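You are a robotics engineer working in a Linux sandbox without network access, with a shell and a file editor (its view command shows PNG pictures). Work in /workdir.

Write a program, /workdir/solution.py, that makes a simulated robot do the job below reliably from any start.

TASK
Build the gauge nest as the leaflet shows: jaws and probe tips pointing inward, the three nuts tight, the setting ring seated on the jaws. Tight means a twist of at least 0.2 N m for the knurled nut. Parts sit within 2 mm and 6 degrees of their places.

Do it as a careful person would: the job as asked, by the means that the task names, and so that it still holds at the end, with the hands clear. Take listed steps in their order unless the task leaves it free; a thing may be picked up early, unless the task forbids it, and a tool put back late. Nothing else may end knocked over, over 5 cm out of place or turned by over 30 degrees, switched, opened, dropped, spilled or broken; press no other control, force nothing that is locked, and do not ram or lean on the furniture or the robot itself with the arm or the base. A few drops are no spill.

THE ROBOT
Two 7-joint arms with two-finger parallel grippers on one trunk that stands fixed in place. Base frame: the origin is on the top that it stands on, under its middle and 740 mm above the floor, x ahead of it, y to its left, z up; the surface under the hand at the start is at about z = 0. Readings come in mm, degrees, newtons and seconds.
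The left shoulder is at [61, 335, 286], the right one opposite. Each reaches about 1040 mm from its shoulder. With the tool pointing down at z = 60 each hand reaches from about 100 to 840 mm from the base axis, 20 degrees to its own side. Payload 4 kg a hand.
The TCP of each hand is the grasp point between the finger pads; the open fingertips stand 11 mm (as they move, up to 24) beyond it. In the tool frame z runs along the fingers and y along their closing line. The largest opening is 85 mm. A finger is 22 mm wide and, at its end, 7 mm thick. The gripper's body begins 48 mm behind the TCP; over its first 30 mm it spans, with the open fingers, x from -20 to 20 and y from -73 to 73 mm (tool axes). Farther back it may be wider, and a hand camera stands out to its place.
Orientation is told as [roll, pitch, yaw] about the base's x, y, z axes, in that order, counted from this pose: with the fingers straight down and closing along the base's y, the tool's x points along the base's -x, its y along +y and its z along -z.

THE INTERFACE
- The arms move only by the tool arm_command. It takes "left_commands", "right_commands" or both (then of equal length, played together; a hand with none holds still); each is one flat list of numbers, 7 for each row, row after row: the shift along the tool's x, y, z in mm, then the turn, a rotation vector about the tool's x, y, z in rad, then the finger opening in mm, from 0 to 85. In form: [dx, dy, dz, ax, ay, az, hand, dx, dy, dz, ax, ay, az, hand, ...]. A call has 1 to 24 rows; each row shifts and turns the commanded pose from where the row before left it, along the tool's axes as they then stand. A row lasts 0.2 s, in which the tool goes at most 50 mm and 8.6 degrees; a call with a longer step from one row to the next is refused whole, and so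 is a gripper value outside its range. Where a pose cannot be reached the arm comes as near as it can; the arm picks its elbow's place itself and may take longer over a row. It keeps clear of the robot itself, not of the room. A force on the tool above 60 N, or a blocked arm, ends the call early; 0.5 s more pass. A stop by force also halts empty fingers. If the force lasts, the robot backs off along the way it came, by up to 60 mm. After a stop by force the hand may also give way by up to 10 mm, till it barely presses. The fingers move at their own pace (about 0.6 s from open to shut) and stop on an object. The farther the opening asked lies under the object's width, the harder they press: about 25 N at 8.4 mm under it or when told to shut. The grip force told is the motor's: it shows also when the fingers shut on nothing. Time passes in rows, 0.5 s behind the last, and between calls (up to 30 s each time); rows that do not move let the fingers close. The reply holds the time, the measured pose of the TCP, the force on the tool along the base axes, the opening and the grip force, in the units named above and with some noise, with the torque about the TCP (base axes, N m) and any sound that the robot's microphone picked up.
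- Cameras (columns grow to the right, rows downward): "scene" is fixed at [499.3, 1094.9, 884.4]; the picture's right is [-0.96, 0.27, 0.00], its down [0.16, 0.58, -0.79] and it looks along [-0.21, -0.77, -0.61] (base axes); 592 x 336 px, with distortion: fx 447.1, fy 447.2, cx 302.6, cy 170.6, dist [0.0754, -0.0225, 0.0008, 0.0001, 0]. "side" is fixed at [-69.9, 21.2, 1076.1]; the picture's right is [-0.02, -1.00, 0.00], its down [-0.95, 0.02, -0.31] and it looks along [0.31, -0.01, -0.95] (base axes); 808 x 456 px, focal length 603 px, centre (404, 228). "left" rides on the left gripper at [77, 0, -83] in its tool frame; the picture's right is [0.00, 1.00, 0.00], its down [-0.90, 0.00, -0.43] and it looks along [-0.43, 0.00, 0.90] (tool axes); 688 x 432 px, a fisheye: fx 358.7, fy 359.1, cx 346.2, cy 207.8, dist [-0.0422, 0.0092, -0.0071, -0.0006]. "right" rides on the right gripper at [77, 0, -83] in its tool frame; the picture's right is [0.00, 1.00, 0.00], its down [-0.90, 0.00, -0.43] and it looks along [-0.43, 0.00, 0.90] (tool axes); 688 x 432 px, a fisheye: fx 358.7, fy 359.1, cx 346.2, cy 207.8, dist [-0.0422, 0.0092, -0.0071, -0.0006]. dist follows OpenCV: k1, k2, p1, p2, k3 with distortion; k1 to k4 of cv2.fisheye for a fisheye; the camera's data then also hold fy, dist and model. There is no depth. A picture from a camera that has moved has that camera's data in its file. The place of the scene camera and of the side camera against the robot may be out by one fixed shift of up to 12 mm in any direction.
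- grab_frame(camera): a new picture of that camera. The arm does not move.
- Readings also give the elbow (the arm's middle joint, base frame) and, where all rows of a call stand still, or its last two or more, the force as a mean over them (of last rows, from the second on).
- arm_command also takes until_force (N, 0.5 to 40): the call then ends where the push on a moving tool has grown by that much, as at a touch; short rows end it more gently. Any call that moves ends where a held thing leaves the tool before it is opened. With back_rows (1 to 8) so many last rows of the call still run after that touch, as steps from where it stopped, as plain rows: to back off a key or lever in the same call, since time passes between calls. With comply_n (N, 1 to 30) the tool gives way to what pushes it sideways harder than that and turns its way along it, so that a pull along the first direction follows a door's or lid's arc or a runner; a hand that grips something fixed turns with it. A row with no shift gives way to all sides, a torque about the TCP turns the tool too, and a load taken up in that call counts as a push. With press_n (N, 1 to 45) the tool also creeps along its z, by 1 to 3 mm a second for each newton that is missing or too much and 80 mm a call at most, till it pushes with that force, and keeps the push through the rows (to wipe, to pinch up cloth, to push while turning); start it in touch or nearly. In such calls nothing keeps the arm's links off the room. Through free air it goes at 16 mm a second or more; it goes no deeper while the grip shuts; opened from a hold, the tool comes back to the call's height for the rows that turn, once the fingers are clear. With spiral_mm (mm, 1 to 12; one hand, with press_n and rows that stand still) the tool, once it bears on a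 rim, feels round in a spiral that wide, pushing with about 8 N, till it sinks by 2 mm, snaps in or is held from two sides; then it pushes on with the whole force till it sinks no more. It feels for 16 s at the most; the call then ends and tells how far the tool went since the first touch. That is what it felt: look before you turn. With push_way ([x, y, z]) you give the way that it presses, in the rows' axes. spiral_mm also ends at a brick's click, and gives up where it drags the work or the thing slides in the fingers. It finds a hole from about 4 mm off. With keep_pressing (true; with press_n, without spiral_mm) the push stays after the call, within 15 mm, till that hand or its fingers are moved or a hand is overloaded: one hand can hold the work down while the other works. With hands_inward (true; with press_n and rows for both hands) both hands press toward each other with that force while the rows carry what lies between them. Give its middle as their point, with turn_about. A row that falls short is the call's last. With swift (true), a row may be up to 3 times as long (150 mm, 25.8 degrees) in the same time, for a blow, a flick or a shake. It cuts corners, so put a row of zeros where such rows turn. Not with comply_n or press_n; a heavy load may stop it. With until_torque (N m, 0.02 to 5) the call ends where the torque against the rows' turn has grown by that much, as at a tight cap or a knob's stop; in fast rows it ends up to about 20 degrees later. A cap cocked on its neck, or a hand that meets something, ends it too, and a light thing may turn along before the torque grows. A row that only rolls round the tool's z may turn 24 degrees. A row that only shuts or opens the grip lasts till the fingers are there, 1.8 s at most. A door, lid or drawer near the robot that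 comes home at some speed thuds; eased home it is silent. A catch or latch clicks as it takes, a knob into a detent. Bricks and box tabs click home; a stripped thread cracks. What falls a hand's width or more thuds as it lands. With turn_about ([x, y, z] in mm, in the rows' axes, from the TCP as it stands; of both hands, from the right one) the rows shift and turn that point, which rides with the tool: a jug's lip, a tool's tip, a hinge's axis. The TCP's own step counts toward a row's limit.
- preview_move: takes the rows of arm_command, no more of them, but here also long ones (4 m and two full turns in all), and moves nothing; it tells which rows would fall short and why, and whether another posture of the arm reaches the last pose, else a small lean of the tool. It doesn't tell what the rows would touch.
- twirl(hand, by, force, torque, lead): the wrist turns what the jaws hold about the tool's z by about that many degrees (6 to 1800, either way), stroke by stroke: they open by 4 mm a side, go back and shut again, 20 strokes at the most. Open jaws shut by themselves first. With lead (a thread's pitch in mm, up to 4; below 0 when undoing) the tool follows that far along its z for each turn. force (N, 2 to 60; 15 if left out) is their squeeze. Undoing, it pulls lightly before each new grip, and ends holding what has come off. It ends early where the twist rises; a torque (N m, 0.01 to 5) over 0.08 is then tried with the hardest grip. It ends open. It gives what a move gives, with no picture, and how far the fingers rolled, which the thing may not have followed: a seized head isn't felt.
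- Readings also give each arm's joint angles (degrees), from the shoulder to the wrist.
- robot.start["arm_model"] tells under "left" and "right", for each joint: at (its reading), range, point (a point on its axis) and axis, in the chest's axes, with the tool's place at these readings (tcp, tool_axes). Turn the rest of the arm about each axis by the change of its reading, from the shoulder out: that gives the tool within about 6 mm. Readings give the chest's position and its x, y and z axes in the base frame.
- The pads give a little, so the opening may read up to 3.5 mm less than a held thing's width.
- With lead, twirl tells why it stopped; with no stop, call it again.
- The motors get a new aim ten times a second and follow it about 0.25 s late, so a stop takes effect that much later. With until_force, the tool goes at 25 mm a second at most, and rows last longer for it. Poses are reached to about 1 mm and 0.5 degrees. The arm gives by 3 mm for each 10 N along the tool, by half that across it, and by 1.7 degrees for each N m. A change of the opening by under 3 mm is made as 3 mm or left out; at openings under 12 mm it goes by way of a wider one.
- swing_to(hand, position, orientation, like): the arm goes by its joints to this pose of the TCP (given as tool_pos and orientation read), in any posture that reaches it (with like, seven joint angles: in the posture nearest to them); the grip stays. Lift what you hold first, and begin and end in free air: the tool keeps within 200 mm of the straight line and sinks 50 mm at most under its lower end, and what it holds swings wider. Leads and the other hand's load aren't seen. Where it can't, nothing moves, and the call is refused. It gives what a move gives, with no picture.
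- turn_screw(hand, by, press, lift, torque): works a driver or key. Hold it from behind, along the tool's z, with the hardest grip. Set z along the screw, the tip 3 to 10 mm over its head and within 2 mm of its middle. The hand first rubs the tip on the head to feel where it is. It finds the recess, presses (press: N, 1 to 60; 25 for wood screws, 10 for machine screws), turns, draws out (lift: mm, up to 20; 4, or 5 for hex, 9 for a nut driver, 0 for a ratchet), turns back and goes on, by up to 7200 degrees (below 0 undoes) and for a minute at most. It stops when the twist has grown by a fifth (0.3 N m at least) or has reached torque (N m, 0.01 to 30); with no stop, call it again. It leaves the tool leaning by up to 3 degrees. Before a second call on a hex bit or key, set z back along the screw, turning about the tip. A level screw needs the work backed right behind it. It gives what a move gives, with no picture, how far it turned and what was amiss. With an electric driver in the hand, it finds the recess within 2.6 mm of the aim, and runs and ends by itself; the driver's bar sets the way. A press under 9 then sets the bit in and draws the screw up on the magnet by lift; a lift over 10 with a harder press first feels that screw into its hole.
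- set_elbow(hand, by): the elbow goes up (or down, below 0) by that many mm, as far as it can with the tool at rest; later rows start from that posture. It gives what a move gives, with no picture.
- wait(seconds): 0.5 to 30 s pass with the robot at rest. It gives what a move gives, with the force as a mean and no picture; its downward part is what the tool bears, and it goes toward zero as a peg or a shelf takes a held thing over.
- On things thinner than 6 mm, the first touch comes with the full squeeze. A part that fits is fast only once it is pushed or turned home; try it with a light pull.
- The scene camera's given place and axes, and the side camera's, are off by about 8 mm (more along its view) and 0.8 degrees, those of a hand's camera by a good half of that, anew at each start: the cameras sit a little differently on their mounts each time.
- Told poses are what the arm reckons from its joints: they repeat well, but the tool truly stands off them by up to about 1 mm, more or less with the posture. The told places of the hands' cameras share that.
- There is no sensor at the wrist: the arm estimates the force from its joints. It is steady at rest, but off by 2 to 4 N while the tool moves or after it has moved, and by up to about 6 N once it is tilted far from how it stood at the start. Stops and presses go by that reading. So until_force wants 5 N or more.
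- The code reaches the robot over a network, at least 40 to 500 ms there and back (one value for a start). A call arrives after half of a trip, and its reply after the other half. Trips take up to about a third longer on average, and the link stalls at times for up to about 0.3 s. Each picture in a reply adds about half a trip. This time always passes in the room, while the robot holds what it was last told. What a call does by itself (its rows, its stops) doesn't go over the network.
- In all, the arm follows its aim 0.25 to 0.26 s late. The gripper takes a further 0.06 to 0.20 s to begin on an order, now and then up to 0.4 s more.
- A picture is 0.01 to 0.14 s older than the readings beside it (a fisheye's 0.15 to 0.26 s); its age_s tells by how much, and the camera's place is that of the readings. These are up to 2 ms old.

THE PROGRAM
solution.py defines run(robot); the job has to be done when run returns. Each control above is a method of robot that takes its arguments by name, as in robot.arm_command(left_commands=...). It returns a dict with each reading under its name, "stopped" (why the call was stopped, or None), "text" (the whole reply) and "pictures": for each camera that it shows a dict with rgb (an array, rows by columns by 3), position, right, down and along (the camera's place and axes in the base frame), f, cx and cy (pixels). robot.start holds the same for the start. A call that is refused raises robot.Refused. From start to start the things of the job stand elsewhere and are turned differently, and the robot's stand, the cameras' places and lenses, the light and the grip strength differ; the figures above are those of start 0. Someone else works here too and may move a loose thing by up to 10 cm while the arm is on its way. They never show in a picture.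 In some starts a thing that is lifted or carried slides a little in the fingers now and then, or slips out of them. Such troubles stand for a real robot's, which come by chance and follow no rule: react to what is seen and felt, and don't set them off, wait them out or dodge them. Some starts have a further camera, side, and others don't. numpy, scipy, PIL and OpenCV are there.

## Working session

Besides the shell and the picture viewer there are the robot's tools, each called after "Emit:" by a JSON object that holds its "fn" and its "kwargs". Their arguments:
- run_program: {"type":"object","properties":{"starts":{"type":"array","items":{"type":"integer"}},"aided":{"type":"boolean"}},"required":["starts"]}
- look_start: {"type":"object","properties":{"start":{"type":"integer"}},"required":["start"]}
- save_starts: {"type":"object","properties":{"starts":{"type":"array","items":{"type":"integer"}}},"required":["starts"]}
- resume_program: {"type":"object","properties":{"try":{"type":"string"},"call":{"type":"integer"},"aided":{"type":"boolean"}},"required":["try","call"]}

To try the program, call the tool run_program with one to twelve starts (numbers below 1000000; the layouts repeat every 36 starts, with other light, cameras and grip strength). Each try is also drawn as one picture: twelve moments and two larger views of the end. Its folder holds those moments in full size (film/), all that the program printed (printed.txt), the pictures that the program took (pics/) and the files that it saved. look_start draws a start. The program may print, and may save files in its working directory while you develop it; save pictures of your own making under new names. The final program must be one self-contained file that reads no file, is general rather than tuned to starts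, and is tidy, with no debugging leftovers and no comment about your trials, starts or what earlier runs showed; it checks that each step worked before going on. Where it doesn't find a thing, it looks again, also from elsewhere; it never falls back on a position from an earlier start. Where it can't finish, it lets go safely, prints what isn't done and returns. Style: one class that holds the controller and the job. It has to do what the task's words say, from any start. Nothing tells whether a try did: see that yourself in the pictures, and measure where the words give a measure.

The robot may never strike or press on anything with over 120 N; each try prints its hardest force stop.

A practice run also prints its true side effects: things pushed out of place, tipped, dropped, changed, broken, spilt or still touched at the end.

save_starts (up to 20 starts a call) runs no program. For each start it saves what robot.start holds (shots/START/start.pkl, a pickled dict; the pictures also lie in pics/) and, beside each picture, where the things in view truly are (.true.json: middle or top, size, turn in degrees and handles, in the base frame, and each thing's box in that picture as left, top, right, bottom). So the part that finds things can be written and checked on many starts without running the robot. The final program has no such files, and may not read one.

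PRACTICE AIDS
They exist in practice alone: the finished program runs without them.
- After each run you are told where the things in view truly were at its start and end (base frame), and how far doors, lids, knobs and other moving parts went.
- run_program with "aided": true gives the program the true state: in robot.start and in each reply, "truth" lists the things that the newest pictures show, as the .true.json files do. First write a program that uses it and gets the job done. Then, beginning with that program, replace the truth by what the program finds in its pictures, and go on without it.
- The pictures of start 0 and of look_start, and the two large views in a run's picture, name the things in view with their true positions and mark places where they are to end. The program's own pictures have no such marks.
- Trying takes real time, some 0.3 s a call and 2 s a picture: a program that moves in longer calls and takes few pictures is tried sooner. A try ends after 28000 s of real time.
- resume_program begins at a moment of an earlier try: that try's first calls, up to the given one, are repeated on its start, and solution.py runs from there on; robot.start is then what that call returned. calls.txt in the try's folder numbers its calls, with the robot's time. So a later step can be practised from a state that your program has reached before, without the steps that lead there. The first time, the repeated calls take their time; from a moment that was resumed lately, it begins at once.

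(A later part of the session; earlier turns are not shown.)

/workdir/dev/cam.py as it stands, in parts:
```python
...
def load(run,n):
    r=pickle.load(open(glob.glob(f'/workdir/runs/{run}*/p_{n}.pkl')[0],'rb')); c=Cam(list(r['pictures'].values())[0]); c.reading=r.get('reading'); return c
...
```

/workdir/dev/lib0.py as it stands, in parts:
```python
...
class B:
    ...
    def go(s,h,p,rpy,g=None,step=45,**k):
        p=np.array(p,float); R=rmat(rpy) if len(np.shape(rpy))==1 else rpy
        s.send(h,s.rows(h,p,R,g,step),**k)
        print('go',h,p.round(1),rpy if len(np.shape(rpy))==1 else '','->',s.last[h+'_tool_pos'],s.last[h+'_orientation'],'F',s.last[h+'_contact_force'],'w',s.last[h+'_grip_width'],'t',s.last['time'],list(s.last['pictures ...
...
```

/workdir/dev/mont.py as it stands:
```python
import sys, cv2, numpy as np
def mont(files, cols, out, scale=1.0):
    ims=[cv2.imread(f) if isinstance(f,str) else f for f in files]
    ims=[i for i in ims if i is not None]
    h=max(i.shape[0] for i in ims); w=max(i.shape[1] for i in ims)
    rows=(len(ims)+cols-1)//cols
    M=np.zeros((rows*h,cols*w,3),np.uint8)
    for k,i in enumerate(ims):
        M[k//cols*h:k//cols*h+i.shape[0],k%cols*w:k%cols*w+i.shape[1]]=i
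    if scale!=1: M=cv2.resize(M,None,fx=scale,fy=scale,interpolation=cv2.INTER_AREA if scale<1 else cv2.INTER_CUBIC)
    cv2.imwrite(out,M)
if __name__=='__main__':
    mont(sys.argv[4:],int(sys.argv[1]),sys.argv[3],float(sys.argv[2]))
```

View /workdir/v/m.png

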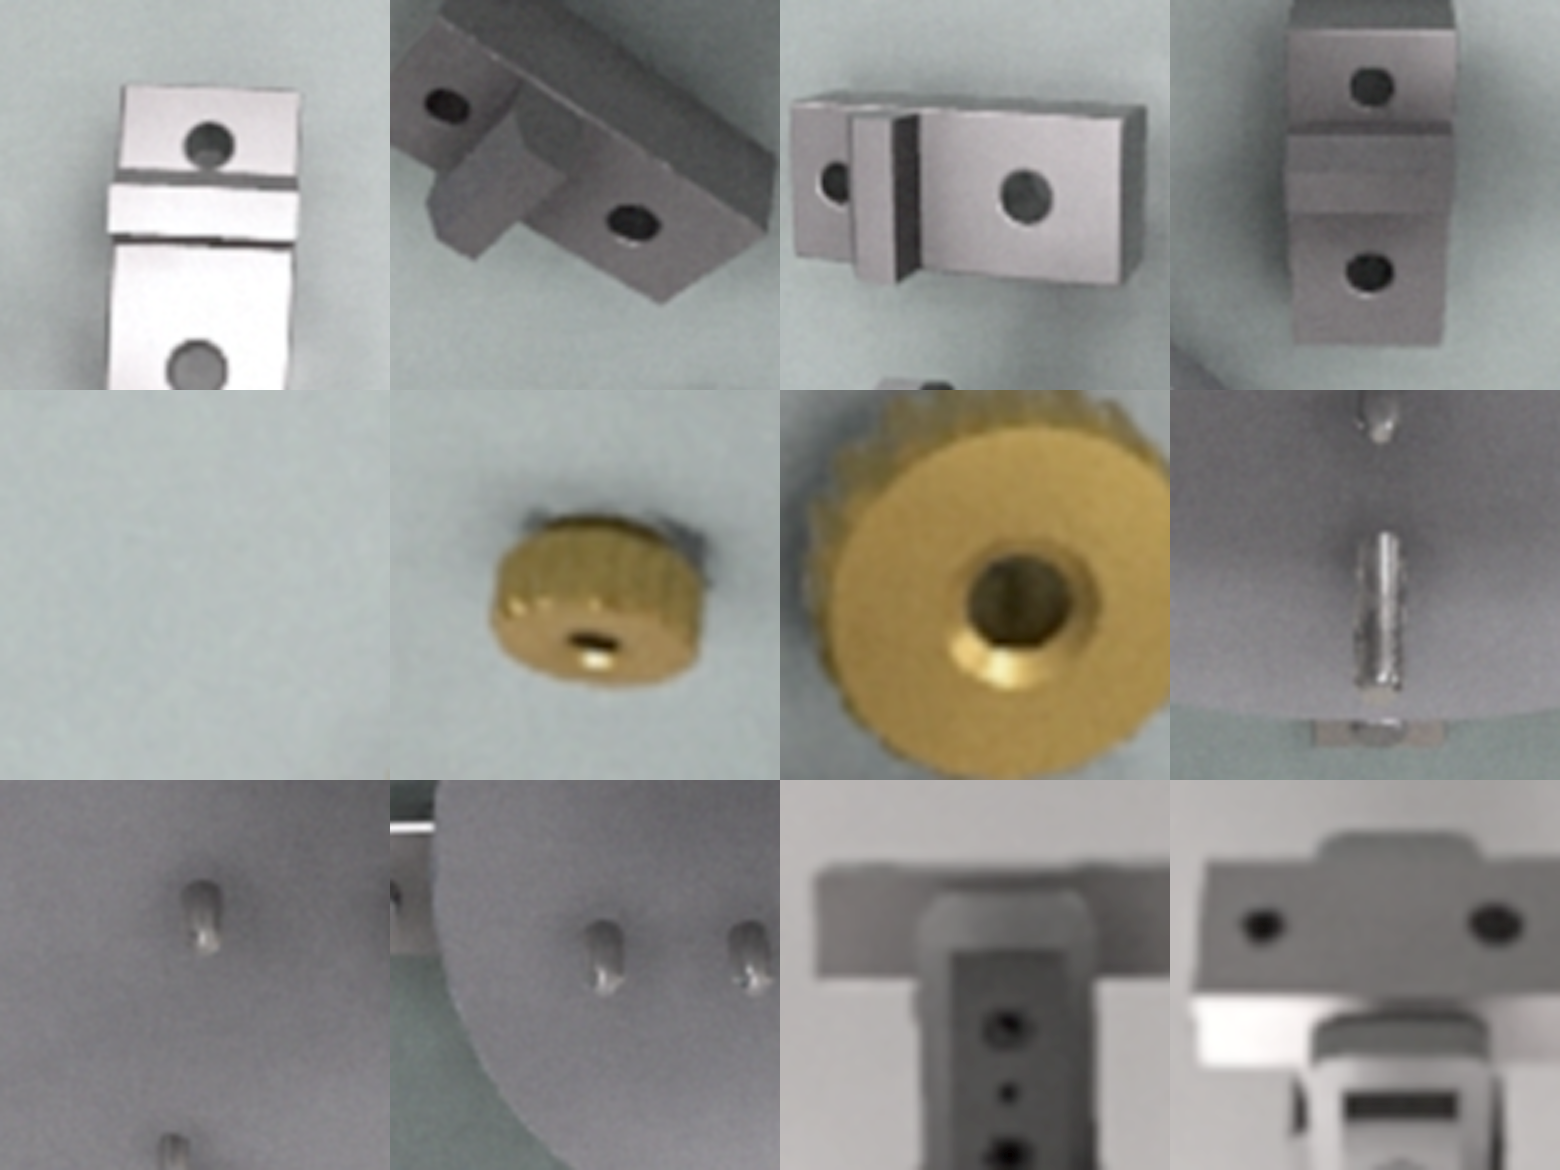

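```bash
mkdir -p /workdir/src && cd /workdir && cat > src/a_head.py <<'E'
"""Builds the gauge nest: jaws, nuts, cradles, probes and the setting ring, in the leaflet's order.

Lengths are in mm and poses are 4 x 4 matrices, in the base frame unless a name says otherwise.
The hand cameras are calibrated on the nest plate; parts are found by colour and located by
fitting edge models; arm postures are planned against a model of the bench.
"""
import itertools
from types import SimpleNamespace as Record

import cv2
import numpy as np
from scipy.spatial import ConvexHull
from scipy.spatial.transform import Rotation

HANDS = ('left', 'right')
X, Y, Z = np.eye(3)


# ---------------------------------------------------------------- poses

def shift(x=0.0, y=0.0, z=0.0):
    pose = np.eye(4)
    pose[:3, 3] = x, y, z
    return pose


def turn(axis, degrees):
    pose = np.eye(4)
    pose[:3, :3] = cv2.Rodrigues(np.asarray(axis, float) * np.radians(degrees))[0]
    return pose


def nudge(six):
    """The pose of a shift (mm) and a rotation vector (degrees)."""
    return shift(*six[:3]) @ turn(six[3:], 1.0)


def inverse(pose):
    out = np.eye(4)
    out[:3, :3] = pose[:3, :3].T
    out[:3, 3] = -pose[:3, :3].T @ pose[:3, 3]
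    return out


def carry(pose, points):
    return np.asarray(points, float) @ pose[:3, :3].T + pose[:3, 3]


def rotation_between(a, b):
    """Rotation vector (degrees, in a's axes) that takes pose a to pose b."""
    return np.degrees(Rotation.from_matrix(a[:3, :3].T @ b[:3, :3]).as_rotvec())


def angle_between(a, b):
    return float(np.linalg.norm(rotation_between(a, b)))


def distance(a, b):
    return float(np.linalg.norm(a[:3, 3] - b[:3, 3]))


def heading(pose):
    return float(np.degrees(np.arctan2(pose[1, 0], pose[0, 0])))


def unit(v):
    return v / np.maximum(np.linalg.norm(v, axis=-1, keepdims=True), 1e-9)


DOWN = turn(Y, 180)          # the tool pointing straight down, at orientation [0, 0, 0]


E
cat > src/c_vision.py <<'E'
# ---------------------------------------------------------------- pictures

def make_view(picture):
    """A picture with its camera; pose takes camera axes (right, down, along) to the base frame."""
    u, _, vt = np.linalg.svd(np.array([picture['right'], picture['down'], picture['along']], float).T)
    pose = shift(*picture['position'])
    pose[:3, :3] = u @ vt
    return Record(image=cv2.GaussianBlur(np.asarray(picture['rgb'], np.float32), (0, 0), 0.7), pose=pose,
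                  focal=np.array([picture['f'], picture.get('fy', picture['f'])]),
                  centre=np.array([picture['cx'], picture['cy']]),
                  dist=picture.get('dist') or [0.0] * 5, fisheye=picture.get('model') == 'fisheye', screens=[])


def lens_gain(view, t):
    k, t2 = view.dist, t * t
    return 1 + t2 * (k[0] + t2 * (k[1] + (t2 * (k[2] + t2 * k[3]) if view.fisheye else 0)))


def pixels(view, q):
    """Pixels of points given in the camera's axes; what the lens cannot see lands far outside."""
    r = np.maximum(np.hypot(q[..., 0], q[..., 1]), 1e-9)
    angle = np.arctan2(r, q[..., 2])
    t = angle if view.fisheye else np.tan(np.minimum(angle, 1.0))
    radius = np.where(angle < (1.2 if view.fisheye else 0.85), t * lens_gain(view, t), 9.0)
    return q[..., :2] * (radius / r)[..., None] * view.focal + view.centre


def project(view, points):
    return pixels(view, carry(inverse(view.pose), points))


def on_level(view, px, z):
    """Where the rays of these pixels meet the level z."""
    m = (np.asarray(px, float) - view.centre) / view.focal
    t = radius = np.maximum(np.linalg.norm(m, axis=-1), 1e-9)
    for _ in range(6):
        t = radius / lens_gain(view, np.minimum(t, 1.3))
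    angle = t if view.fisheye else np.arctan(t)
    ray = np.concatenate([m * (np.sin(angle) / radius)[..., None], np.cos(angle)[..., None]], -1)
    ray = ray @ view.pose[:3, :3].T
    return view.pose[:3, 3] + ray * ((z - view.pose[2, 3]) / np.minimum(ray[..., 2], -1e-3))[..., None]


def in_picture(view, px, margin=4):
    height, width = view.image.shape[:2]
    inside = (px >= margin).all(-1) & (px[..., 0] < width - margin) & (px[..., 1] < height - margin)
    if view.fisheye:
        inside &= np.linalg.norm((px - view.centre) / view.focal, axis=-1) < 0.93
    return inside


def sample(image, px):
    flat = np.asarray(px, np.float32).reshape(-1, 2)
    padded = np.pad(flat, ((0, -len(flat) % 512 + 512), (0, 0))).reshape(-1, 512, 2)
    values = cv2.remap(image, padded, None, cv2.INTER_LINEAR, borderMode=cv2.BORDER_REPLICATE)
    return values.reshape(-1, *image.shape[2:])[:len(flat)].reshape(px.shape[:-1] + image.shape[2:])


def hidden(points, eye, solids):
    """Which points a convex solid hides from the eye."""
    out = np.zeros(len(points), bool)
    for solid in solids:
        depth = points @ solid[:, :3].T + solid[:, 3]
        slope = (eye @ solid[:, :3].T + solid[:, 3]) - depth
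        cross = -depth / np.where(np.abs(slope) < 1e-9, 1e-9, slope)
        enter = np.where(slope < 0, cross, 0.0).max(1)
        leave = np.where(slope >= 0, cross, 1.0).min(1)
        out |= np.maximum(enter, 0.0) < np.minimum(leave, 1.0)
    return out


def moved_solids(pose, solids):
    back = inverse(pose)
    return [solid @ back for solid in solids]


def contour(shape, eye):
    """Points and directions on the shape's edges and on the flanks of its round rods, seen from eye."""
    points, tangents = [shape.points], [shape.tangents]
    for start, axis, radius, stations in shape.rods:
        across = eye - start - axis * ((eye - start) @ axis)
        lean = min(radius / max(np.linalg.norm(across), 1e-6), 1.0)
        across = unit(across)
        for side in (-1, 1):
            flank = radius * (lean * across + side * np.sqrt(1 - lean ** 2) * np.cross(axis, across))
            points.append(start + flank + stations[:, None] * axis)
            tangents.append(np.tile(axis, (len(stations), 1)))
    return np.vstack(points), np.vstack(tangents)


def seen_edges(view, shape, pose):
    """The visible contour of a shape at a pose: indices, points, pixels and pixel normals."""
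    to_camera = inverse(view.pose) @ pose
    eye = inverse(to_camera)[:3, 3]
    points, tangents = contour(shape, eye)
    q = carry(to_camera, points)
    px = pixels(view, q)
    along = pixels(view, q + 0.1 * tangents @ to_camera[:3, :3].T) - px
    scale = 0.1 * view.focal[0] / np.linalg.norm(q, axis=1)
    index = np.flatnonzero(in_picture(view, px) & (np.linalg.norm(along, axis=1) > 0.25 * scale))
    own = np.count_nonzero(~hidden(points, eye, shape.solids))
    index = index[~hidden(points[index], eye, shape.solids)]
    index = index[~hidden(carry(pose, points[index]), view.pose[:3, 3], view.screens)]
    return Record(index=index, points=points[index], px=px[index], share=len(index) / max(own, 1),
                  normals=unit(along[index])[:, ::-1] * [1, -1])


def match_edges(view, px, normals, reach):
    """For each pixel: how far along its normal the best image edge lies, and how strong that is."""
    steps = np.arange(-reach - 1.0, reach + 1.01, 0.5)
    sideways = normals[:, ::-1] * [1, -1]
    line = px[:, None] + steps[None, :, None] * normals[:, None]
    profile = sum(sample(view.image, line + k * sideways[:, None]) for k in (-1.2, 0, 1.2)) / 3
    slope = np.linalg.norm(profile[:, 2:] - profile[:, :-2], axis=2)
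    slope *= 100 / (25 + profile[:, 1:-1].mean(2))
    before, here, after = slope[:, :-2], slope[:, 1:-1], slope[:, 2:]
    steps = steps[2:-2]
    worth = np.sqrt(here) * np.exp(-0.5 * (steps / (0.7 * reach)) ** 2) * (here >= before) * (here >= after)
    rows, best = np.arange(len(px)), worth.argmax(1)
    a, b, c = before[rows, best], here[rows, best], after[rows, best]
    offset = steps[best] + 0.25 * np.clip((a - c) / np.minimum(a - 2 * b + c, -1e-6), -1, 1)
    return offset, np.where(worth[rows, best] > 0, b, 0.0)


def fit_edges(scene, spread, reaches=(6, 4, 3, 2, 2)):
    """Fits parameters so that model edges fall on image edges.

    scene(x) lists (view, shape, pose); x starts at zero, and spread says how far it is expected to go.
    Gives x, and the share of the visible model edges that the pictures bear out.
    """
    x, weak = np.zeros(len(spread)), 1.0 / np.square(spread)
    support = 0.0
    for reach in reaches:
        sights = scene(x)
        edges = [seen_edges(*sight) for sight in sights]
        if sum(len(e.px) for e in edges) < 12:
            return x, 0.0

        def drift(sights_now):
            out = []
            for (view, shape, pose), e in zip(sights_now, edges):
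                to_camera = inverse(view.pose) @ pose
                points = contour(shape, inverse(to_camera)[:3, 3])[0][e.index]
                out.append(((pixels(view, carry(to_camera, points)) - e.px) * e.normals).sum(1))
            return np.concatenate(out)

        matches = [match_edges(sight[0], e.px, e.normals, reach) for sight, e in zip(sights, edges) if len(e.px)]
        offset, strength = (np.concatenate(part) for part in zip(*matches))
        jacobian = np.column_stack([drift(scene(x + 1e-3 * d)) / 1e-3 for d in np.eye(len(x))])
        trust = np.clip((strength - 2.0) / 8.0, 0, 1)
        step = np.zeros(len(x))
        for width in (0.6, 0.4, 0.3, 0.25):
            weight = trust / (1 + ((offset - jacobian @ step) / (width * reach)) ** 2) ** 2
            normal = jacobian.T @ (jacobian * weight[:, None]) + np.diag(weak)
            step = np.linalg.solve(normal, jacobian.T @ (weight * offset) - weak * x)
        x = x + step
        support = float(np.mean(trust * (np.abs(offset - jacobian @ step) < 1.0)))
    return x, support


E
cat > src/b_shape0.py <<'E'
# ---------------------------------------------------------------- shapes

def new_shape():
    return Record(points=np.zeros((0, 3)), tangents=np.zeros((0, 3)), rods=[], solids=[], corners=[])


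def add_edges(shape, points, tangents):
    shape.points = np.vstack([shape.points, points])
    shape.tangents = np.vstack([shape.tangents, np.broadcast_to(tangents, np.shape(points))])


def spaced(length, gap):
    count = max(1, round(length / gap + 0.01))
    return (np.arange(count) + 0.5) / count


def add_line(shape, a, b, gap=2.0):
    a, b = np.array(a, float), np.array(b, float)
    add_edges(shape, a + spaced(np.linalg.norm(b - a), gap)[:, None] * (b - a), unit(b - a))


def add_loop(shape, corners, gap=2.0):
    for a, b in zip(corners, np.roll(corners, -1, 0)):
        add_line(shape, a, b, gap)


def circle(centre, axis, radius, shares):
    first = Y if abs(axis[0]) > 0.5 else X
    angle = 2 * np.pi * np.asarray(shares)[:, None]
    spokes = np.cos(angle) * first + np.sin(angle) * np.cross(axis, first)
    return np.asarray(centre, float) + radius * spokes, np.cross(axis, spokes)


def add_circle(shape, centre, axis, radius, gap=1.5):
    add_edges(shape, *circle(centre, axis, radius, spaced(2 * np.pi * radius, gap)))


def box_corners(xs, ys, zs):
    return np.array(list(itertools.product(xs, ys, zs)), float)


def solid_of(corners, inset=0.15):
    """The planes of the corners' convex hull, set in a little so that it does not hide its own edges."""
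    planes = ConvexHull(corners).equations
    return planes[np.unique(planes.round(5), axis=0, return_index=True)[1]] + [0, 0, 0, inset]


def add_solid(shape, corners):
    shape.solids.append(solid_of(corners))
    shape.corners.append(np.asarray(corners, float))


def add_rod(shape, start, axis, radius, length, gap=1.5, ends=(0, 1)):
    start = np.array(start, float)
    shape.rods.append((start, axis, radius, spaced(length, gap) * length))
    for end in ends:
        add_circle(shape, start + end * length * axis, axis, radius, gap)
    add_solid(shape, np.vstack([circle(start + end * length * axis, axis, radius, np.arange(20) / 20)[0]
                                for end in (0, 1)]))


E
cat > dev/shapes_p.py <<'E'
# parametric shapes for measuring
def jaw_p(h=14,x0=-24.5,x1=24.5,w=11,wa=-2,wb=8,ch=3,cz=17.,top=23,h1=-13,r1=3.4,h2=16,r2=2.9):
    s=new_shape()
    prof=[(x0,0),(x1,0),(x1,h),(wb,h),(wb,cz),(wb-ch,top),(wa,top),(wa,h),(x0,h)]
    for y in (-w,w): add_loop(s,np.array([(x,y,z) for x,z in prof]))
    for x,z in prof: add_line(s,(x,-w,z),(x,w,z))
    add_solid(s,box_corners((x0,x1),(-w,w),(0,h)))
    add_solid(s,[(x,y,z) for x,z in prof[4:7]+[(wa,0),(wb,0)] for y in (-w,w)])
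    add_circle(s,(h1,0,h),Z,r1,1.0); add_circle(s,(h2,0,h),Z,r2,1.0)
    return s
def cradle_p(l=23,w=12,h=12,xi=15,top=35,sw=4.4,sz=22,cw=7.5,cz=31,hx=9,r=2.9):
    s=new_shape()
    for sx in (-1,1):
        prof=[(w,top),(cw,top),(sw,cz),(sw,sz),(-sw,sz),(-sw,cz),(-cw,top),(-w,top)]
        add_loop(s,np.array([(sx*l,y,z) for y,z in prof+[(-w,0),(w,0)]]))
        add_loop(s,np.array([(sx*xi,y,z) for y,z in prof+[(-w,h),(w,h)]]))
        for y,z in prof: add_line(s,(sx*xi,y,z),(sx*l,y,z))
        add_solid(s,box_corners((sx*xi,sx*l),(-w,w),(0,sz)))
        for sy in (-1,1): add_solid(s,[(sx*x,sy*y,z) for x in (xi,l) for y,z in prof[:3]+[(sw,0),(w,0)]])
        add_circle(s,(sx*hx,0,h),Z,r,1.0)
        add_line(s,(-l,sx*w,0),(l,sx*w,0)); add_line(s,(-xi,sx*w,h),(xi,sx*w,h))
    add_solid(s,box_corners((-l,l),(-w,w),(0,h)))
    return s
def probe_p(c0=-34,c1=-24.5,rc=5.3,rn=3.8,b=14,rb=7,n1=25,t1=32,rt=2,t2=35,rr=1.5):
    s=new_shape()
    add_rod(s,(c0,0,0),X,rc,c1-c0); add_rod(s,(c1,0,0),X,rn,-b-c1,ends=()); add_rod(s,(-b,0,0),X,rb,2*b)
    add_rod(s,(b,0,0),X,rn,n1-b,ends=(1,)); add_rod(s,(n1,0,0),X,rt,t1-n1,ends=(1,)); add_rod(s,(t1,0,0),X,rr,t2-t1,ends=(1,))
    return s
def nut_p(r=12.7,rt=12.2,z0=4,top=14,rh=9,rc=4.7,rb=3.1,zb=12.5):
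    s=new_shape(); add_rod(s,(0,0,z0),Z,r,top-z0-0.5,ends=(0,)); add_circle(s,(0,0,top),Z,rt); add_rod(s,(0,0,0),Z,rh,z0,ends=(0,))
    add_circle(s,(0,0,top),Z,rc,1.0)
    return s
def ring_p(ro=40,ri=30,h=26):
    s=new_shape()
    for z in (0,h):
        for r in (ro,ri): add_circle(s,(0,0,z),Z,r,3)
    s.rods.append((np.zeros(3),Z,ro,spaced(h,3)*h))
    for k in range(16):
        add_solid(s,np.vstack([circle((0,0,z),Z,r,np.array([k,k+1])/16)[0] for z in (0,h) for r in (ro,ri+0.8)]))
    return s
def plate_p(R=110,h=12,lx=8,ly=22,rs=65,sr=3,sh=25,rp=35,pr=2.5,ph=7,c1=70,c2=88,tx=132,ty=11,th=4,lo=0.):
    s=new_shape()
    add_circle(s,(0,0,h),Z,R,4); add_circle(s,(0,0,0),Z,R,4)
    add_solid(s,np.vstack([circle((0,0,z),Z,R,np.arange(72)/72)[0] for z in (0,h)]))
    add_loop(s,np.array([(lo+lx,ly,h),(lo-lx,ly,h),(lo-lx,-ly,h),(lo+lx,-ly,h)]),1.5)
    for a in (0,120,240):
        d=turn(Z,a)[:3,0]
        add_rod(s,rs*d+h*Z,Z,sr,sh,1.5,ends=(1,))
        for r in (rp,-c1,-c2): add_rod(s,r*d+h*Z,Z,pr,ph,1.5,ends=(0,))
    for sx in (-1,1):
        add_line(s,(sx*tx,-ty,th),(sx*tx,ty,th))
        for sy in (-1,1): add_line(s,(sx*R,sy*ty,th),(sx*tx,sy*ty,th))
    return s
E
cat > dev/mfit.py <<'E'
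import sys,glob,pickle,inspect
for f in ('src/a_head.py','src/b_shape0.py','src/c_vision.py','dev/shapes_p.py'): exec(open('/workdir/'+f).read())
sys.path.insert(0,'/workdir/dev')
from mont import mont
np.set_printoptions(suppress=True,precision=2,linewidth=180)
def tool_of(r,h):
    T=shift(*r[h+'_tool_pos']); T[:3,:3]=Rotation.from_euler('xyz',r[h+'_orientation'],degrees=True).as_matrix()@DOWN[:3,:3]; return T
def LV(run,n):
    r=pickle.load(open(glob.glob(f'/workdir/runs/{run}*/p_{n}.pkl')[0],'rb')); h,p=list(r['pictures'].items())[0]; v=make_view(p); v.rgb=p['rgb']
    v.tool=tool_of(r['reading'],h); v.width=r['reading'][h+'_grip_width']; v.reading=r['reading']; return v
def with_pose(v,T): 
    w=Record(**vars(v)); w.pose=T; return w
def draw(v,shape,pose,s=3,size=None,gain=1.3):
    e=seen_edges(v,shape,pose)
    if not len(e.px): return np.zeros((9,9,3),np.uint8)
    lo=e.px.min(0); hi=e.px.max(0); c=np.round((lo+hi)/2)
    if size is None: size=int(max(hi-lo))+16
    s=s if s<20 else s/size
    M=np.array([[s,0,-(c[0]-size/2)*s],[0,s,-(c[1]-size/2)*s]])
    im=cv2.warpAffine(np.ascontiguousarray(v.rgb[...,::-1]),M,(int(size*s),int(size*s)),flags=cv2.INTER_CUBIC)
    im=np.clip(255*(im/255.)**(1/gain),0,255).astype(np.uint8)
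    for p in e.px@M[:,:2].T+M[:,2]: cv2.circle(im,(int(p[0]*16),int(p[1]*16)),14,(0,0,255),-1,cv2.LINE_AA,4)
    return im
def defaults(fn): return {k:p.default for k,p in inspect.signature(fn).parameters.items()}
E
cat > dev/t1.py <<'E'
exec(open('/workdir/dev/mfit.py').read())
V=[LV('004',f'plate{k}') for k in range(11)]
for v in V: print((inverse(v.tool)@v.pose)[:3,3], rotation_between(inverse(V[0].tool)@V[0].pose,inverse(v.tool)@v.pose))
P=defaults(plate_p); s=plate_p()
mont([draw(v,s,shift(330,110,0),520) for v in V[:6]],3,'/workdir/v/m.png')
E
python3 dev/t1.py
```

```text
Traceback (most recent call last):
  File "/workdir/dev/t1.py", line 2, in <module>
    V=[LV('004',f'plate{k}') for k in range(11)]
       ~~^^^^^^^^^^^^^^^^^^^
  File "<string>", line 9, in LV
  File "<string>", line 11, in make_view
ValueError: The truth value of an array with more than one element is ambiguous. Use a.any() or a.all()
```

View /workdir/v/m.png

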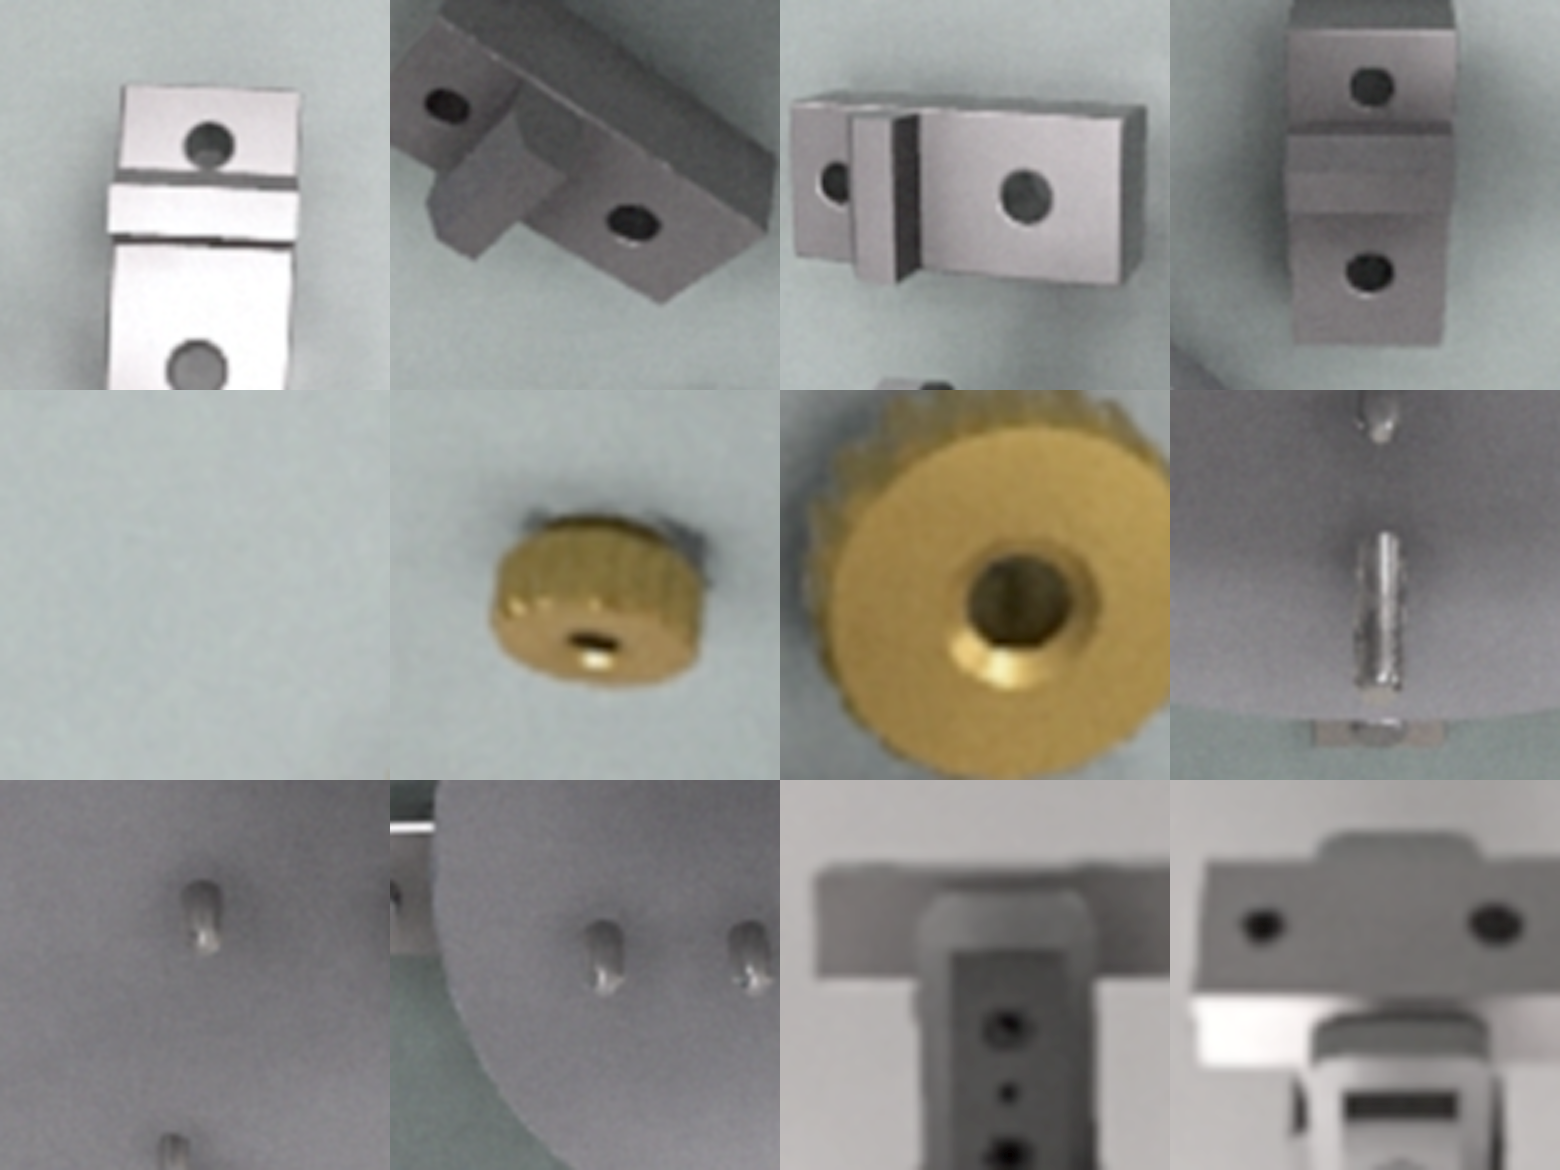

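```bash
cd /workdir && sed -i "s/dist=picture.get('dist') or \[0.0\] \* 5,/dist=np.array(picture.get('dist', [0.0] * 5)),/" src/c_vision.py && cat > dev/t1.py <<'E'
exec(open('/workdir/dev/mfit.py').read())
V=[LV('004',f'plate{k}') for k in range(11)]
for v in V: print((inverse(v.tool)@v.pose)[:3,3], rotation_between(inverse(V[0].tool)@V[0].pose,inverse(v.tool)@v.pose))
# label corners by darkness
for v in V[:8]:
    g=v.image.mean(2); n,l,st,ce=cv2.connectedComponentsWithStats(cv2.morphologyEx((g<70).astype(np.uint8),cv2.MORPH_CLOSE,np.ones((7,7))))
    k=np.argmin(np.linalg.norm(ce[1:]-v.centre,axis=1))+1
    P=on_level(v,np.argwhere(l==k)[:,::-1],12); print(cv2.minAreaRect(P[:,:2].astype(np.float32)), v.pose[:3,3])
E
python3 dev/t1.py
```

```text
[ 76.03  -0.4  -82.36] [0. 0. 0.]
[ 76.45   0.07 -82.28] [-0.08 -0.02 -0.04]
[ 76.35   0.46 -82.1 ] [-0.13 -0.03 -0.06]
[ 76.69   0.81 -82.53] [-0.13 -0.08 -0.13]
[ 77.09   0.28 -82.27] [-0.14 -0.03 -0.06]
[ 76.25   0.6  -82.51] [-0.12 -0.08 -0.05]
[ 76.35  -0.36 -82.61] [-0.02  0.04 -0.05]
[ 76.75  -0.43 -82.47] [-0.01  0.1  -0.03]
[ 76.9   -0.3  -82.18] [-0.07  0.04 -0.03]
[ 77.01   0.26 -82.05] [-0.14 -0.13 -0.09]
[ 76.75   0.36 -82.15] [-0.13 -0.03 -0.12]
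((338.70086669921875, 112.27317810058594), (41.81674575805664, 15.490068435668945), 89.91490936279297) [276.  109.8 204.6]
((339.0359802246094, 113.1537857055664), (16.263540267944336, 41.64072036743164), 0.5961440801620483) [292.4 148.4 204.3]
((340.3590393066406, 112.56359100341797), (16.086977005004883, 41.72882843017578), 0.027775028720498085) [330.9 164.3 205.1]
((340.3132629394531, 110.9985122680664), (16.308759689331055, 41.77409744262695), 0.9575391411781311) [368.8 147.4 205.4]
((340.2679443359375, 109.88854217529297), (42.00053405761719, 16.455121994018555), 89.84114837646484) [384.3 110.1 204.7]
((340.5267639160156, 112.5038070678711), (41.107364654541016, 15.88952350616455), 89.57098388671875) [331.2 163.1 205.1]
((333.29083251953125, 117.17849731445312), (0.0, 0.0), 0.0) [328.8 109.9 212.1]
((337.07025146484375, 111.24309539794922), (42.04072570800781, 16.250898361206055), 89.89810180664062) [274.4  43.2 192.3]
```

```bash
cd /workdir && cat > dev/t1.py <<'E'
exec(open('/workdir/dev/mfit.py').read())
V=[LV('004',f'plate{k}') for k in range(11)]
def fingers(width,tip):
    out=[]
    for s in (-1,1):
        out.append(solid_of(box_corners((-13,13),(s*(width/2-2),s*(width/2+18)),(tip-45,tip+2))))
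        out.append(solid_of(box_corners((-24,24),(s*max(width/2-30,0),s*80),(-90,tip-33))))
    return out
for v in V: v.screens=moved_solids(v.tool,fingers(85,11))
def rim(R=105,h=12,lx=8,ly=21):
    s=new_shape(); add_circle(s,(0,0,h),Z,R,4); add_circle(s,(0,0,0),Z,R,4)
    add_solid(s,np.vstack([circle((0,0,z),Z,R,np.arange(72)/72)[0] for z in (0,h)]))
    add_loop(s,np.array([(lx,ly,h),(-lx,ly,h),(-lx,-ly,h),(lx,-ly,h)]),1.5); return s
def scene(x):
    s=rim(105+x[9],12+x[10],8+x[11],21+x[12]); return [(with_pose(v,v.pose@nudge(x[:6])),s,shift(339.5+x[6],111.5+x[7])@turn(Z,x[8])) for v in V]
x,sup=fit_edges(scene,[5,5,5,.5,.5,.5,5,5,2,5,3,1,1],(14,10,8,6,4,3,2,2)); print(x,sup)
P=defaults(plate_p); s=plate_p(105+x[9],12+x[10],8+x[11],21+x[12])
S=scene(x); pickle.dump(x,open('/workdir/dev/x1.pkl','wb'))
mont([draw(S[k][0],s,S[k][2],800,gain=1) for k in (0,9)],2,'/workdir/v/m.png')
E
time python3 dev/t1.py
```

```text
[ 0.65  1.63 13.54  0.18 -0.58 -0.19 -1.01 -0.13  0.07  1.94 -0.45 -0.26 -1.35] 0.8811326622962952
real	0m0.960s
user	0m0.968s
sys	0m0.086s
```

View /workdir/v/m.png

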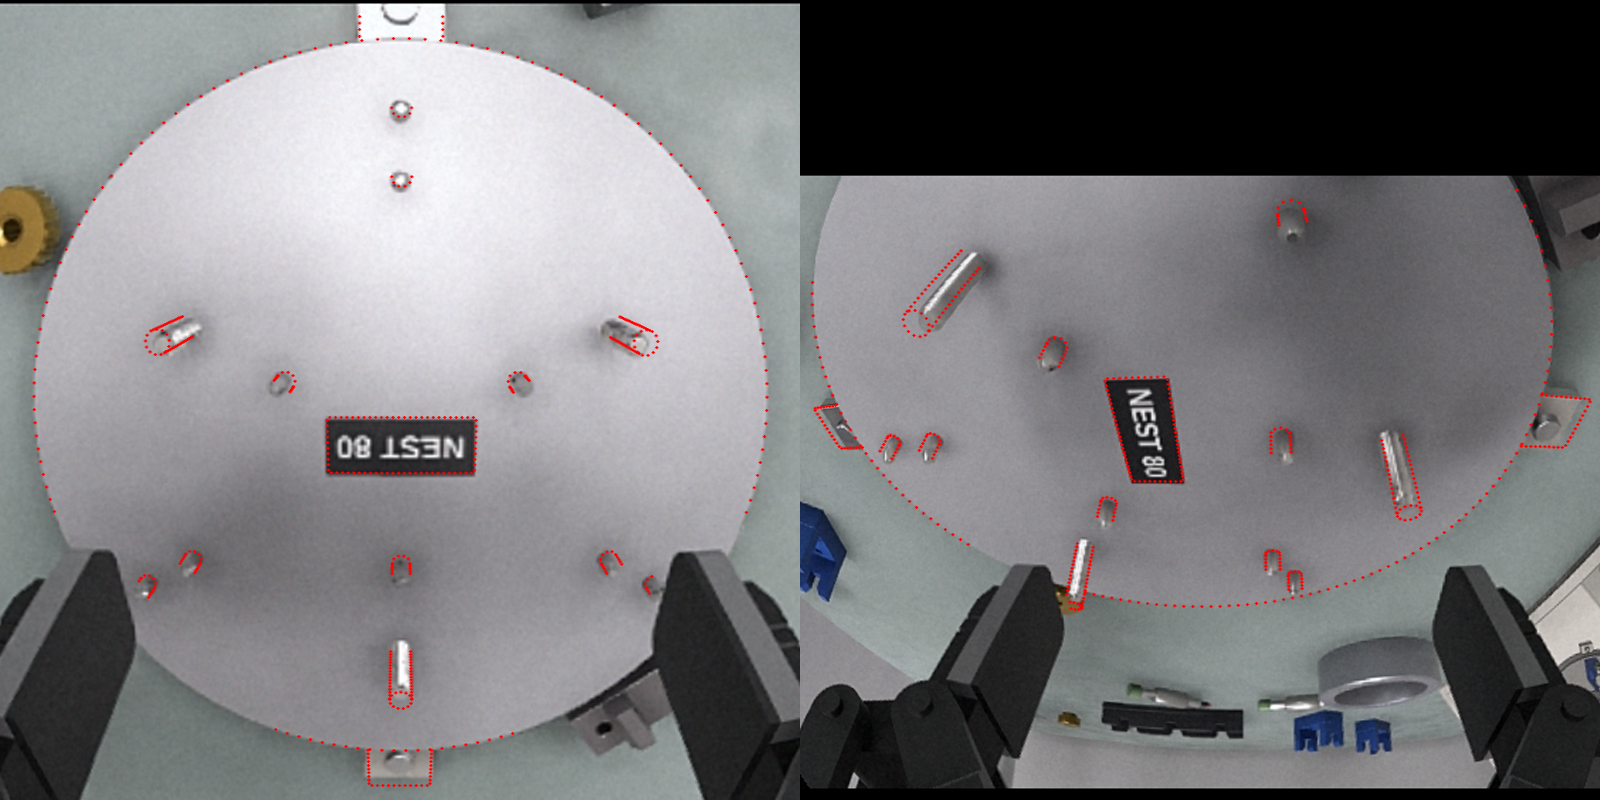

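```bash
cd /workdir && cat >> dev/mfit.py <<'E'
def fingers(width,tip):
    out=[]
    for s in (-1,1):
        out.append(solid_of(box_corners((-13,13),(s*(width/2-2),s*(width/2+18)),(tip-45,tip+2))))
        out.append(solid_of(box_corners((-24,24),(s*max(width/2-30,0),s*80),(-90,tip-33))))
    return out
def allviews(run):
    import os
    out={}
    for f in sorted(glob.glob(f'/workdir/runs/{run}*/p_*.pkl')):
        n=os.path.basename(f)[2:-4]
        if 'show' in n: continue
        v=LV(run,n); v.screens=moved_solids(v.tool,fingers(v.width,np.interp(v.width,[0,14,26,40,60,85],[24.1,24,23.8,22.5,18.8,10.7]))); v.name=n; out[n]=v
    return out
E
cat > dev/t1.py <<'E'
exec(open('/workdir/dev/mfit.py').read())
V=list(allviews('004').values())+list(allviews('005').values())
V=[v for v in V if in_picture(v,project(v,np.array([[339,111,12.]])),20)[0]]; print(len(V))
M0=np.eye(4); M0[:3,3]=[76.6,0,-82.4]; M0[:3,:3]=Rotation.from_matrix([(inverse(v.tool)@v.pose)[:3,:3] for v in V]).mean().as_matrix()
print(M0.round(4).tolist())
P0=defaults(plate_p); P0.update(R=107,h=11.6,lx=7.8,ly=19.7,rs=62.5,sh=23,tx=130,c1=70.5,c2=88.5); K=list(P0)
x1=pickle.load(open('dev/x1.pkl','rb'))
for mode in ('cam','tool'):
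    def scene(x):
        s=plate_p(**{k:P0[k]+x[9+i] for i,k in enumerate(K)})
        return [(with_pose(v,(v.pose if mode=='cam' else v.tool@M0)@nudge(x[:6]+x1[:6])),s,shift(338.5+x[6],111.4+x[7])@turn(Z,x[8])) for v in V]
    x,sup=fit_edges(scene,[5,5,5,.5,.5,.5,5,5,2]+[2]*len(K),(8,6,4,3,2,2,2)); print(mode,x[:6]+x1[:6],x[6:9]+[338.5,111.4,0],sup,{k:round(float(P0[k]+x[9+i]),2) for i,k in enumerate(K)})
    S=scene(x); res=[]
    for v,s,T in S:
        y,sp=fit_edges(lambda y:[(v,s,T@shift(*y))],[2,2,2],(3,2,2)); res.append(y)
    print(np.std(res,0), np.abs(res).max(0))
    pickle.dump((x[:6]+x1[:6],M0),open(f'dev/x_{mode}.pkl','wb'))
E
time python3 dev/t1.py
```

```text
56
[[-0.0001, -0.903, -0.4296, 76.6], [1.0, -0.0001, 0.0, 0.0], [-0.0001, -0.4296, 0.903, -82.4], [0.0, 0.0, 0.0, 1.0]]
cam [ 1.07  1.24 13.04  0.08 -0.7  -0.01] [338.3  111.31  -0.12] 0.7249374985694885 {'R': 107.68, 'h': 10.88, 'lx': 7.71, 'ly': 19.7, 'rs': 64.63, 'sr': 1.93, 'sh': 22.94, 'rp': 36.02, 'pr': 2.24, 'ph': 7.0, 'c1': 69.11, 'c2': 87.14, 'tx': 127.75, 'ty': 11.77, 'th': 3.75, 'lo': 0.11}
[0.61 0.51 0.52] [2.55 1.19 1.29]
tool [ 1.43  1.22 12.68  0.04 -0.78 -0.06] [338.21 111.67  -0.09] 0.7290773391723633 {'R': 107.51, 'h': 11.68, 'lx': 7.61, 'ly': 19.67, 'rs': 64.6, 'sr': 1.84, 'sh': 22.64, 'rp': 35.99, 'pr': 2.27, 'ph': 7.0, 'c1': 69.03, 'c2': 87.03, 'tx': 127.75, 'ty': 11.79, 'th': 4.17, 'lo': 0.11}
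[0.44 0.46 0.48] [1.42 1.36 1.22]
real	0m30.191s
user	0m30.336s
sys	0m0.505s
```

```bash
cd /workdir && cat > dev/t2.py <<'E'
exec(open('/workdir/dev/mfit.py').read())
xm,M0=pickle.load(open('dev/x_tool.pkl','rb'))
V=allviews('004'); V=[V[f'plate{k}'] for k in range(11)]
def lab(lx,ly):
    s=new_shape(); add_loop(s,np.array([(lx,ly,12),(-lx,ly,12),(-lx,-ly,12),(lx,-ly,12)]),1.); return s
import re
src=open('src/c_vision.py').read()
for gam,norm in ((1,1),(1,0),(1.5,0),(2.2,0)):
    exec(src if norm else src.replace("slope *= 100 / (25 + profile[:, 1:-1].mean(2))","slope *= 100 / (25 + profile.mean((1, 2)))[:, None]"))
    out=[]
    for v in V:
        w=with_pose(v,v.tool@M0@nudge(xm)); w.image=cv2.GaussianBlur((255*(v.rgb/255.)**gam).astype(np.float32),(0,0),0.7)
        x,s=fit_edges(lambda x:[(w,lab(8+x[3],20+x[4]),shift(338.2+x[0],111.6+x[1])@turn(Z,x[2]))],[2]*5,(4,3,2,2)); out.append(x)
    print(gam,norm,np.array(out)[:,3],np.array(out)[:,4])
E
python3 dev/t2.py
```

```text
1 1 [-0.36 -0.33 -0.39 -0.33 -0.17 -0.39 -0.42 -0.31 -0.18 -0.21 -0.34] [-0.19 -0.33 -0.43 -0.22 -0.28 -0.34 -0.42 -0.3  -0.05 -0.23 -0.2 ]
1 0 [-0.09 -0.08 -0.17 -0.09  0.03 -0.19 -0.11 -0.05 -0.05 -0.02 -0.08] [-0.04 -0.07 -0.06  0.01 -0.01 -0.09 -0.24 -0.05  0.07 -0.04  0.07]
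1.5 0 [-0.01 -0.   -0.1  -0.01  0.07 -0.12 -0.04  0.02 -0.01  0.04 -0.02] [-0.02  0.01  0.07  0.07  0.05 -0.06 -0.19  0.02  0.1   0.01  0.13]
2.2 0 [ 0.07  0.09  0.02  0.08  0.14 -0.02  0.02  0.12  0.03  0.1   0.06] [ 0.02  0.1   0.18  0.15  0.1  -0.   -0.04  0.12  0.14  0.06  0.2 ]
```

```bash
cd /workdir && python3 - <<'E'
p='src/c_vision.py'; s=open(p).read()
s=s.replace("slope *= 100 / (25 + profile[:, 1:-1].mean(2))","slope *= 80 / (12 + profile.mean((1, 2)))[:, None]")
s=s.replace("    return Record(image=cv2.GaussianBlur(np.asarray(picture['rgb'], np.float32), (0, 0), 0.7), pose=pose,","    light = 255 * (np.asarray(picture['rgb'], np.float32) / 255) ** 1.4\n    return Record(image=cv2.GaussianBlur(light, (0, 0), 0.7), pose=pose,")
open(p,'w').write(s)
E
sed -i "s/for mode in ('cam','tool')/for mode in ('tool',)/" dev/t1.py; python3 dev/t1.py | tail -2
cat > dev/t3.py <<'E'
exec(open('/workdir/dev/mfit.py').read())
xm,M0=pickle.load(open('dev/x_tool.pkl','rb'))
A=allviews('004'); B=allviews('005')
for v in list(A.values())+list(B.values()): v.pose=v.tool@M0@nudge(xm)
def go(fn,V,T,over={},axes=(0,1,5),reach=(8,6,4)):
    P0=defaults(fn); P0.update(over); K=list(P0); s=fn(**P0)
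    def six(y): z=np.zeros(6); z[list(axes)]=y; return nudge(z)
    n=len(axes)
    y,_=fit_edges(lambda y:[(v,s,T@six(y)) for v in V],[5]*n,reach); T=T@six(y)
    def scene(x):
        s=fn(**{k:P0[k]+x[n+i] for i,k in enumerate(K)}); o=n+len(K)
        return [(v,s,shift(*x[o+3*j:o+3*j+3])@T@six(x[:n])) for j,v in enumerate(V)]
    x,sup=fit_edges(scene,[2]*n+[1.5]*len(K)+[0.1]*3*len(V),(6,5,4,3,2,2,2))
    T=T@six(x[:n]); print(fn.__name__,T[:3,3],round(heading(T),1),round(sup,2),{k:round(float(P0[k]+x[n+i]),2) for i,k in enumerate(K)})
    return scene(x)
ims=[]
S=go(jaw_p,[A[n] for n in ('jaw0a','jaw1a','jaw1b','jaw1c','jaw2a','jaw2b','jaw2c','jaw3a','jaw3b','jaw3c')],shift(142,140)@turn(Z,200),dict(wa=0,wb=9,ch=3)); ims+=[draw(*S[k],400) for k in (0,2,4)]
S=go(cradle_p,[B[f'cradle{k}{c}'] for k in range(3) for c in 'abc'],shift(431,-290)@turn(Z,56)); ims+=[draw(*S[k],400) for k in (0,5,8)]
S=go(probe_p,[B[f'probe{k}{c}'] for k in range(2) for c in 'abc'],shift(301,-191,7)@turn(Z,147-180),axes=(0,1,2,4,5)); ims+=[draw(*S[k],400) for k in (0,2)]
S=go(nut_p,[B[n] for n in ('nut0b','nut0c','nut1a','nut1b','nut1c','open85','open60','open0')],shift(225,-66),axes=(0,1)); ims+=[draw(*S[k],400) for k in (4,5)]
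S=go(ring_p,[B[f'ring{k}{c}'] for k in range(2) for c in 'abc'],shift(449,-109),axes=(0,1)); ims+=[draw(*S[k],400) for k in (0,5)]
mont(ims,4,'v/m.png')
E
time python3 dev/t3.py
```

```text
tool [ 1.21  1.34 12.72  0.07 -0.73 -0.04] [338.18 111.66  -0.1 ] 0.7357432842254639 {'R': 107.3, 'h': 11.72, 'lx': 7.97, 'ly': 19.97, 'rs': 64.51, 'sr': 1.63, 'sh': 22.7, 'rp': 35.98, 'pr': 2.4, 'ph': 7.0, 'c1': 69.03, 'c2': 87.05, 'tx': 127.56, 'ty': 11.65, 'th': 4.35, 'lo': 0.09}
[0.57 0.59 0.58] [2.02 1.51 1.46]
jaw_p [141.94 140.13   0.  ] -159.7 0.68 {'h': 13.66, 'x0': -24.71, 'x1': 24.14, 'w': 10.78, 'wa': -0.05, 'wb': 8.53, 'ch': 5.53, 'cz': 22.85, 'top': 22.96, 'h1': -11.95, 'r1': 3.55, 'h2': 16.13, 'r2': 2.85}
cradle_p [ 430.88 -289.52    0.  ] 56.3 0.85 {'l': 22.77, 'w': 11.64, 'h': 12.14, 'xi': 14.75, 'top': 35.33, 'sw': 4.25, 'sz': 23.35, 'cw': 7.25, 'cz': 31.34, 'hx': 8.97, 'r': 2.97}
probe_p [ 302.11 -191.58    6.71] -33.0 0.58 {'c0': -35.62, 'c1': -26.48, 'rc': 5.42, 'rn': 3.68, 'b': 13.51, 'rb': 6.87, 'n1': 25.7, 't1': 31.46, 'rt': 2.13, 't2': 32.86, 'rr': 1.98}
nut_p [227.57 -66.63   0.  ] 0.0 0.53 {'r': 12.78, 'rt': 11.91, 'z0': 2.76, 'top': 13.96, 'rh': 10.49, 'rc': 3.39, 'rb': 3.1, 'zb': 12.5}
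ring_p [ 448.93 -109.1     0.  ] 0.0 0.66 {'ro': 38.96, 'ri': 30.66, 'h': 26.21}
real	0m6.412s
user	0m9.112s
sys	0m0.202s
```

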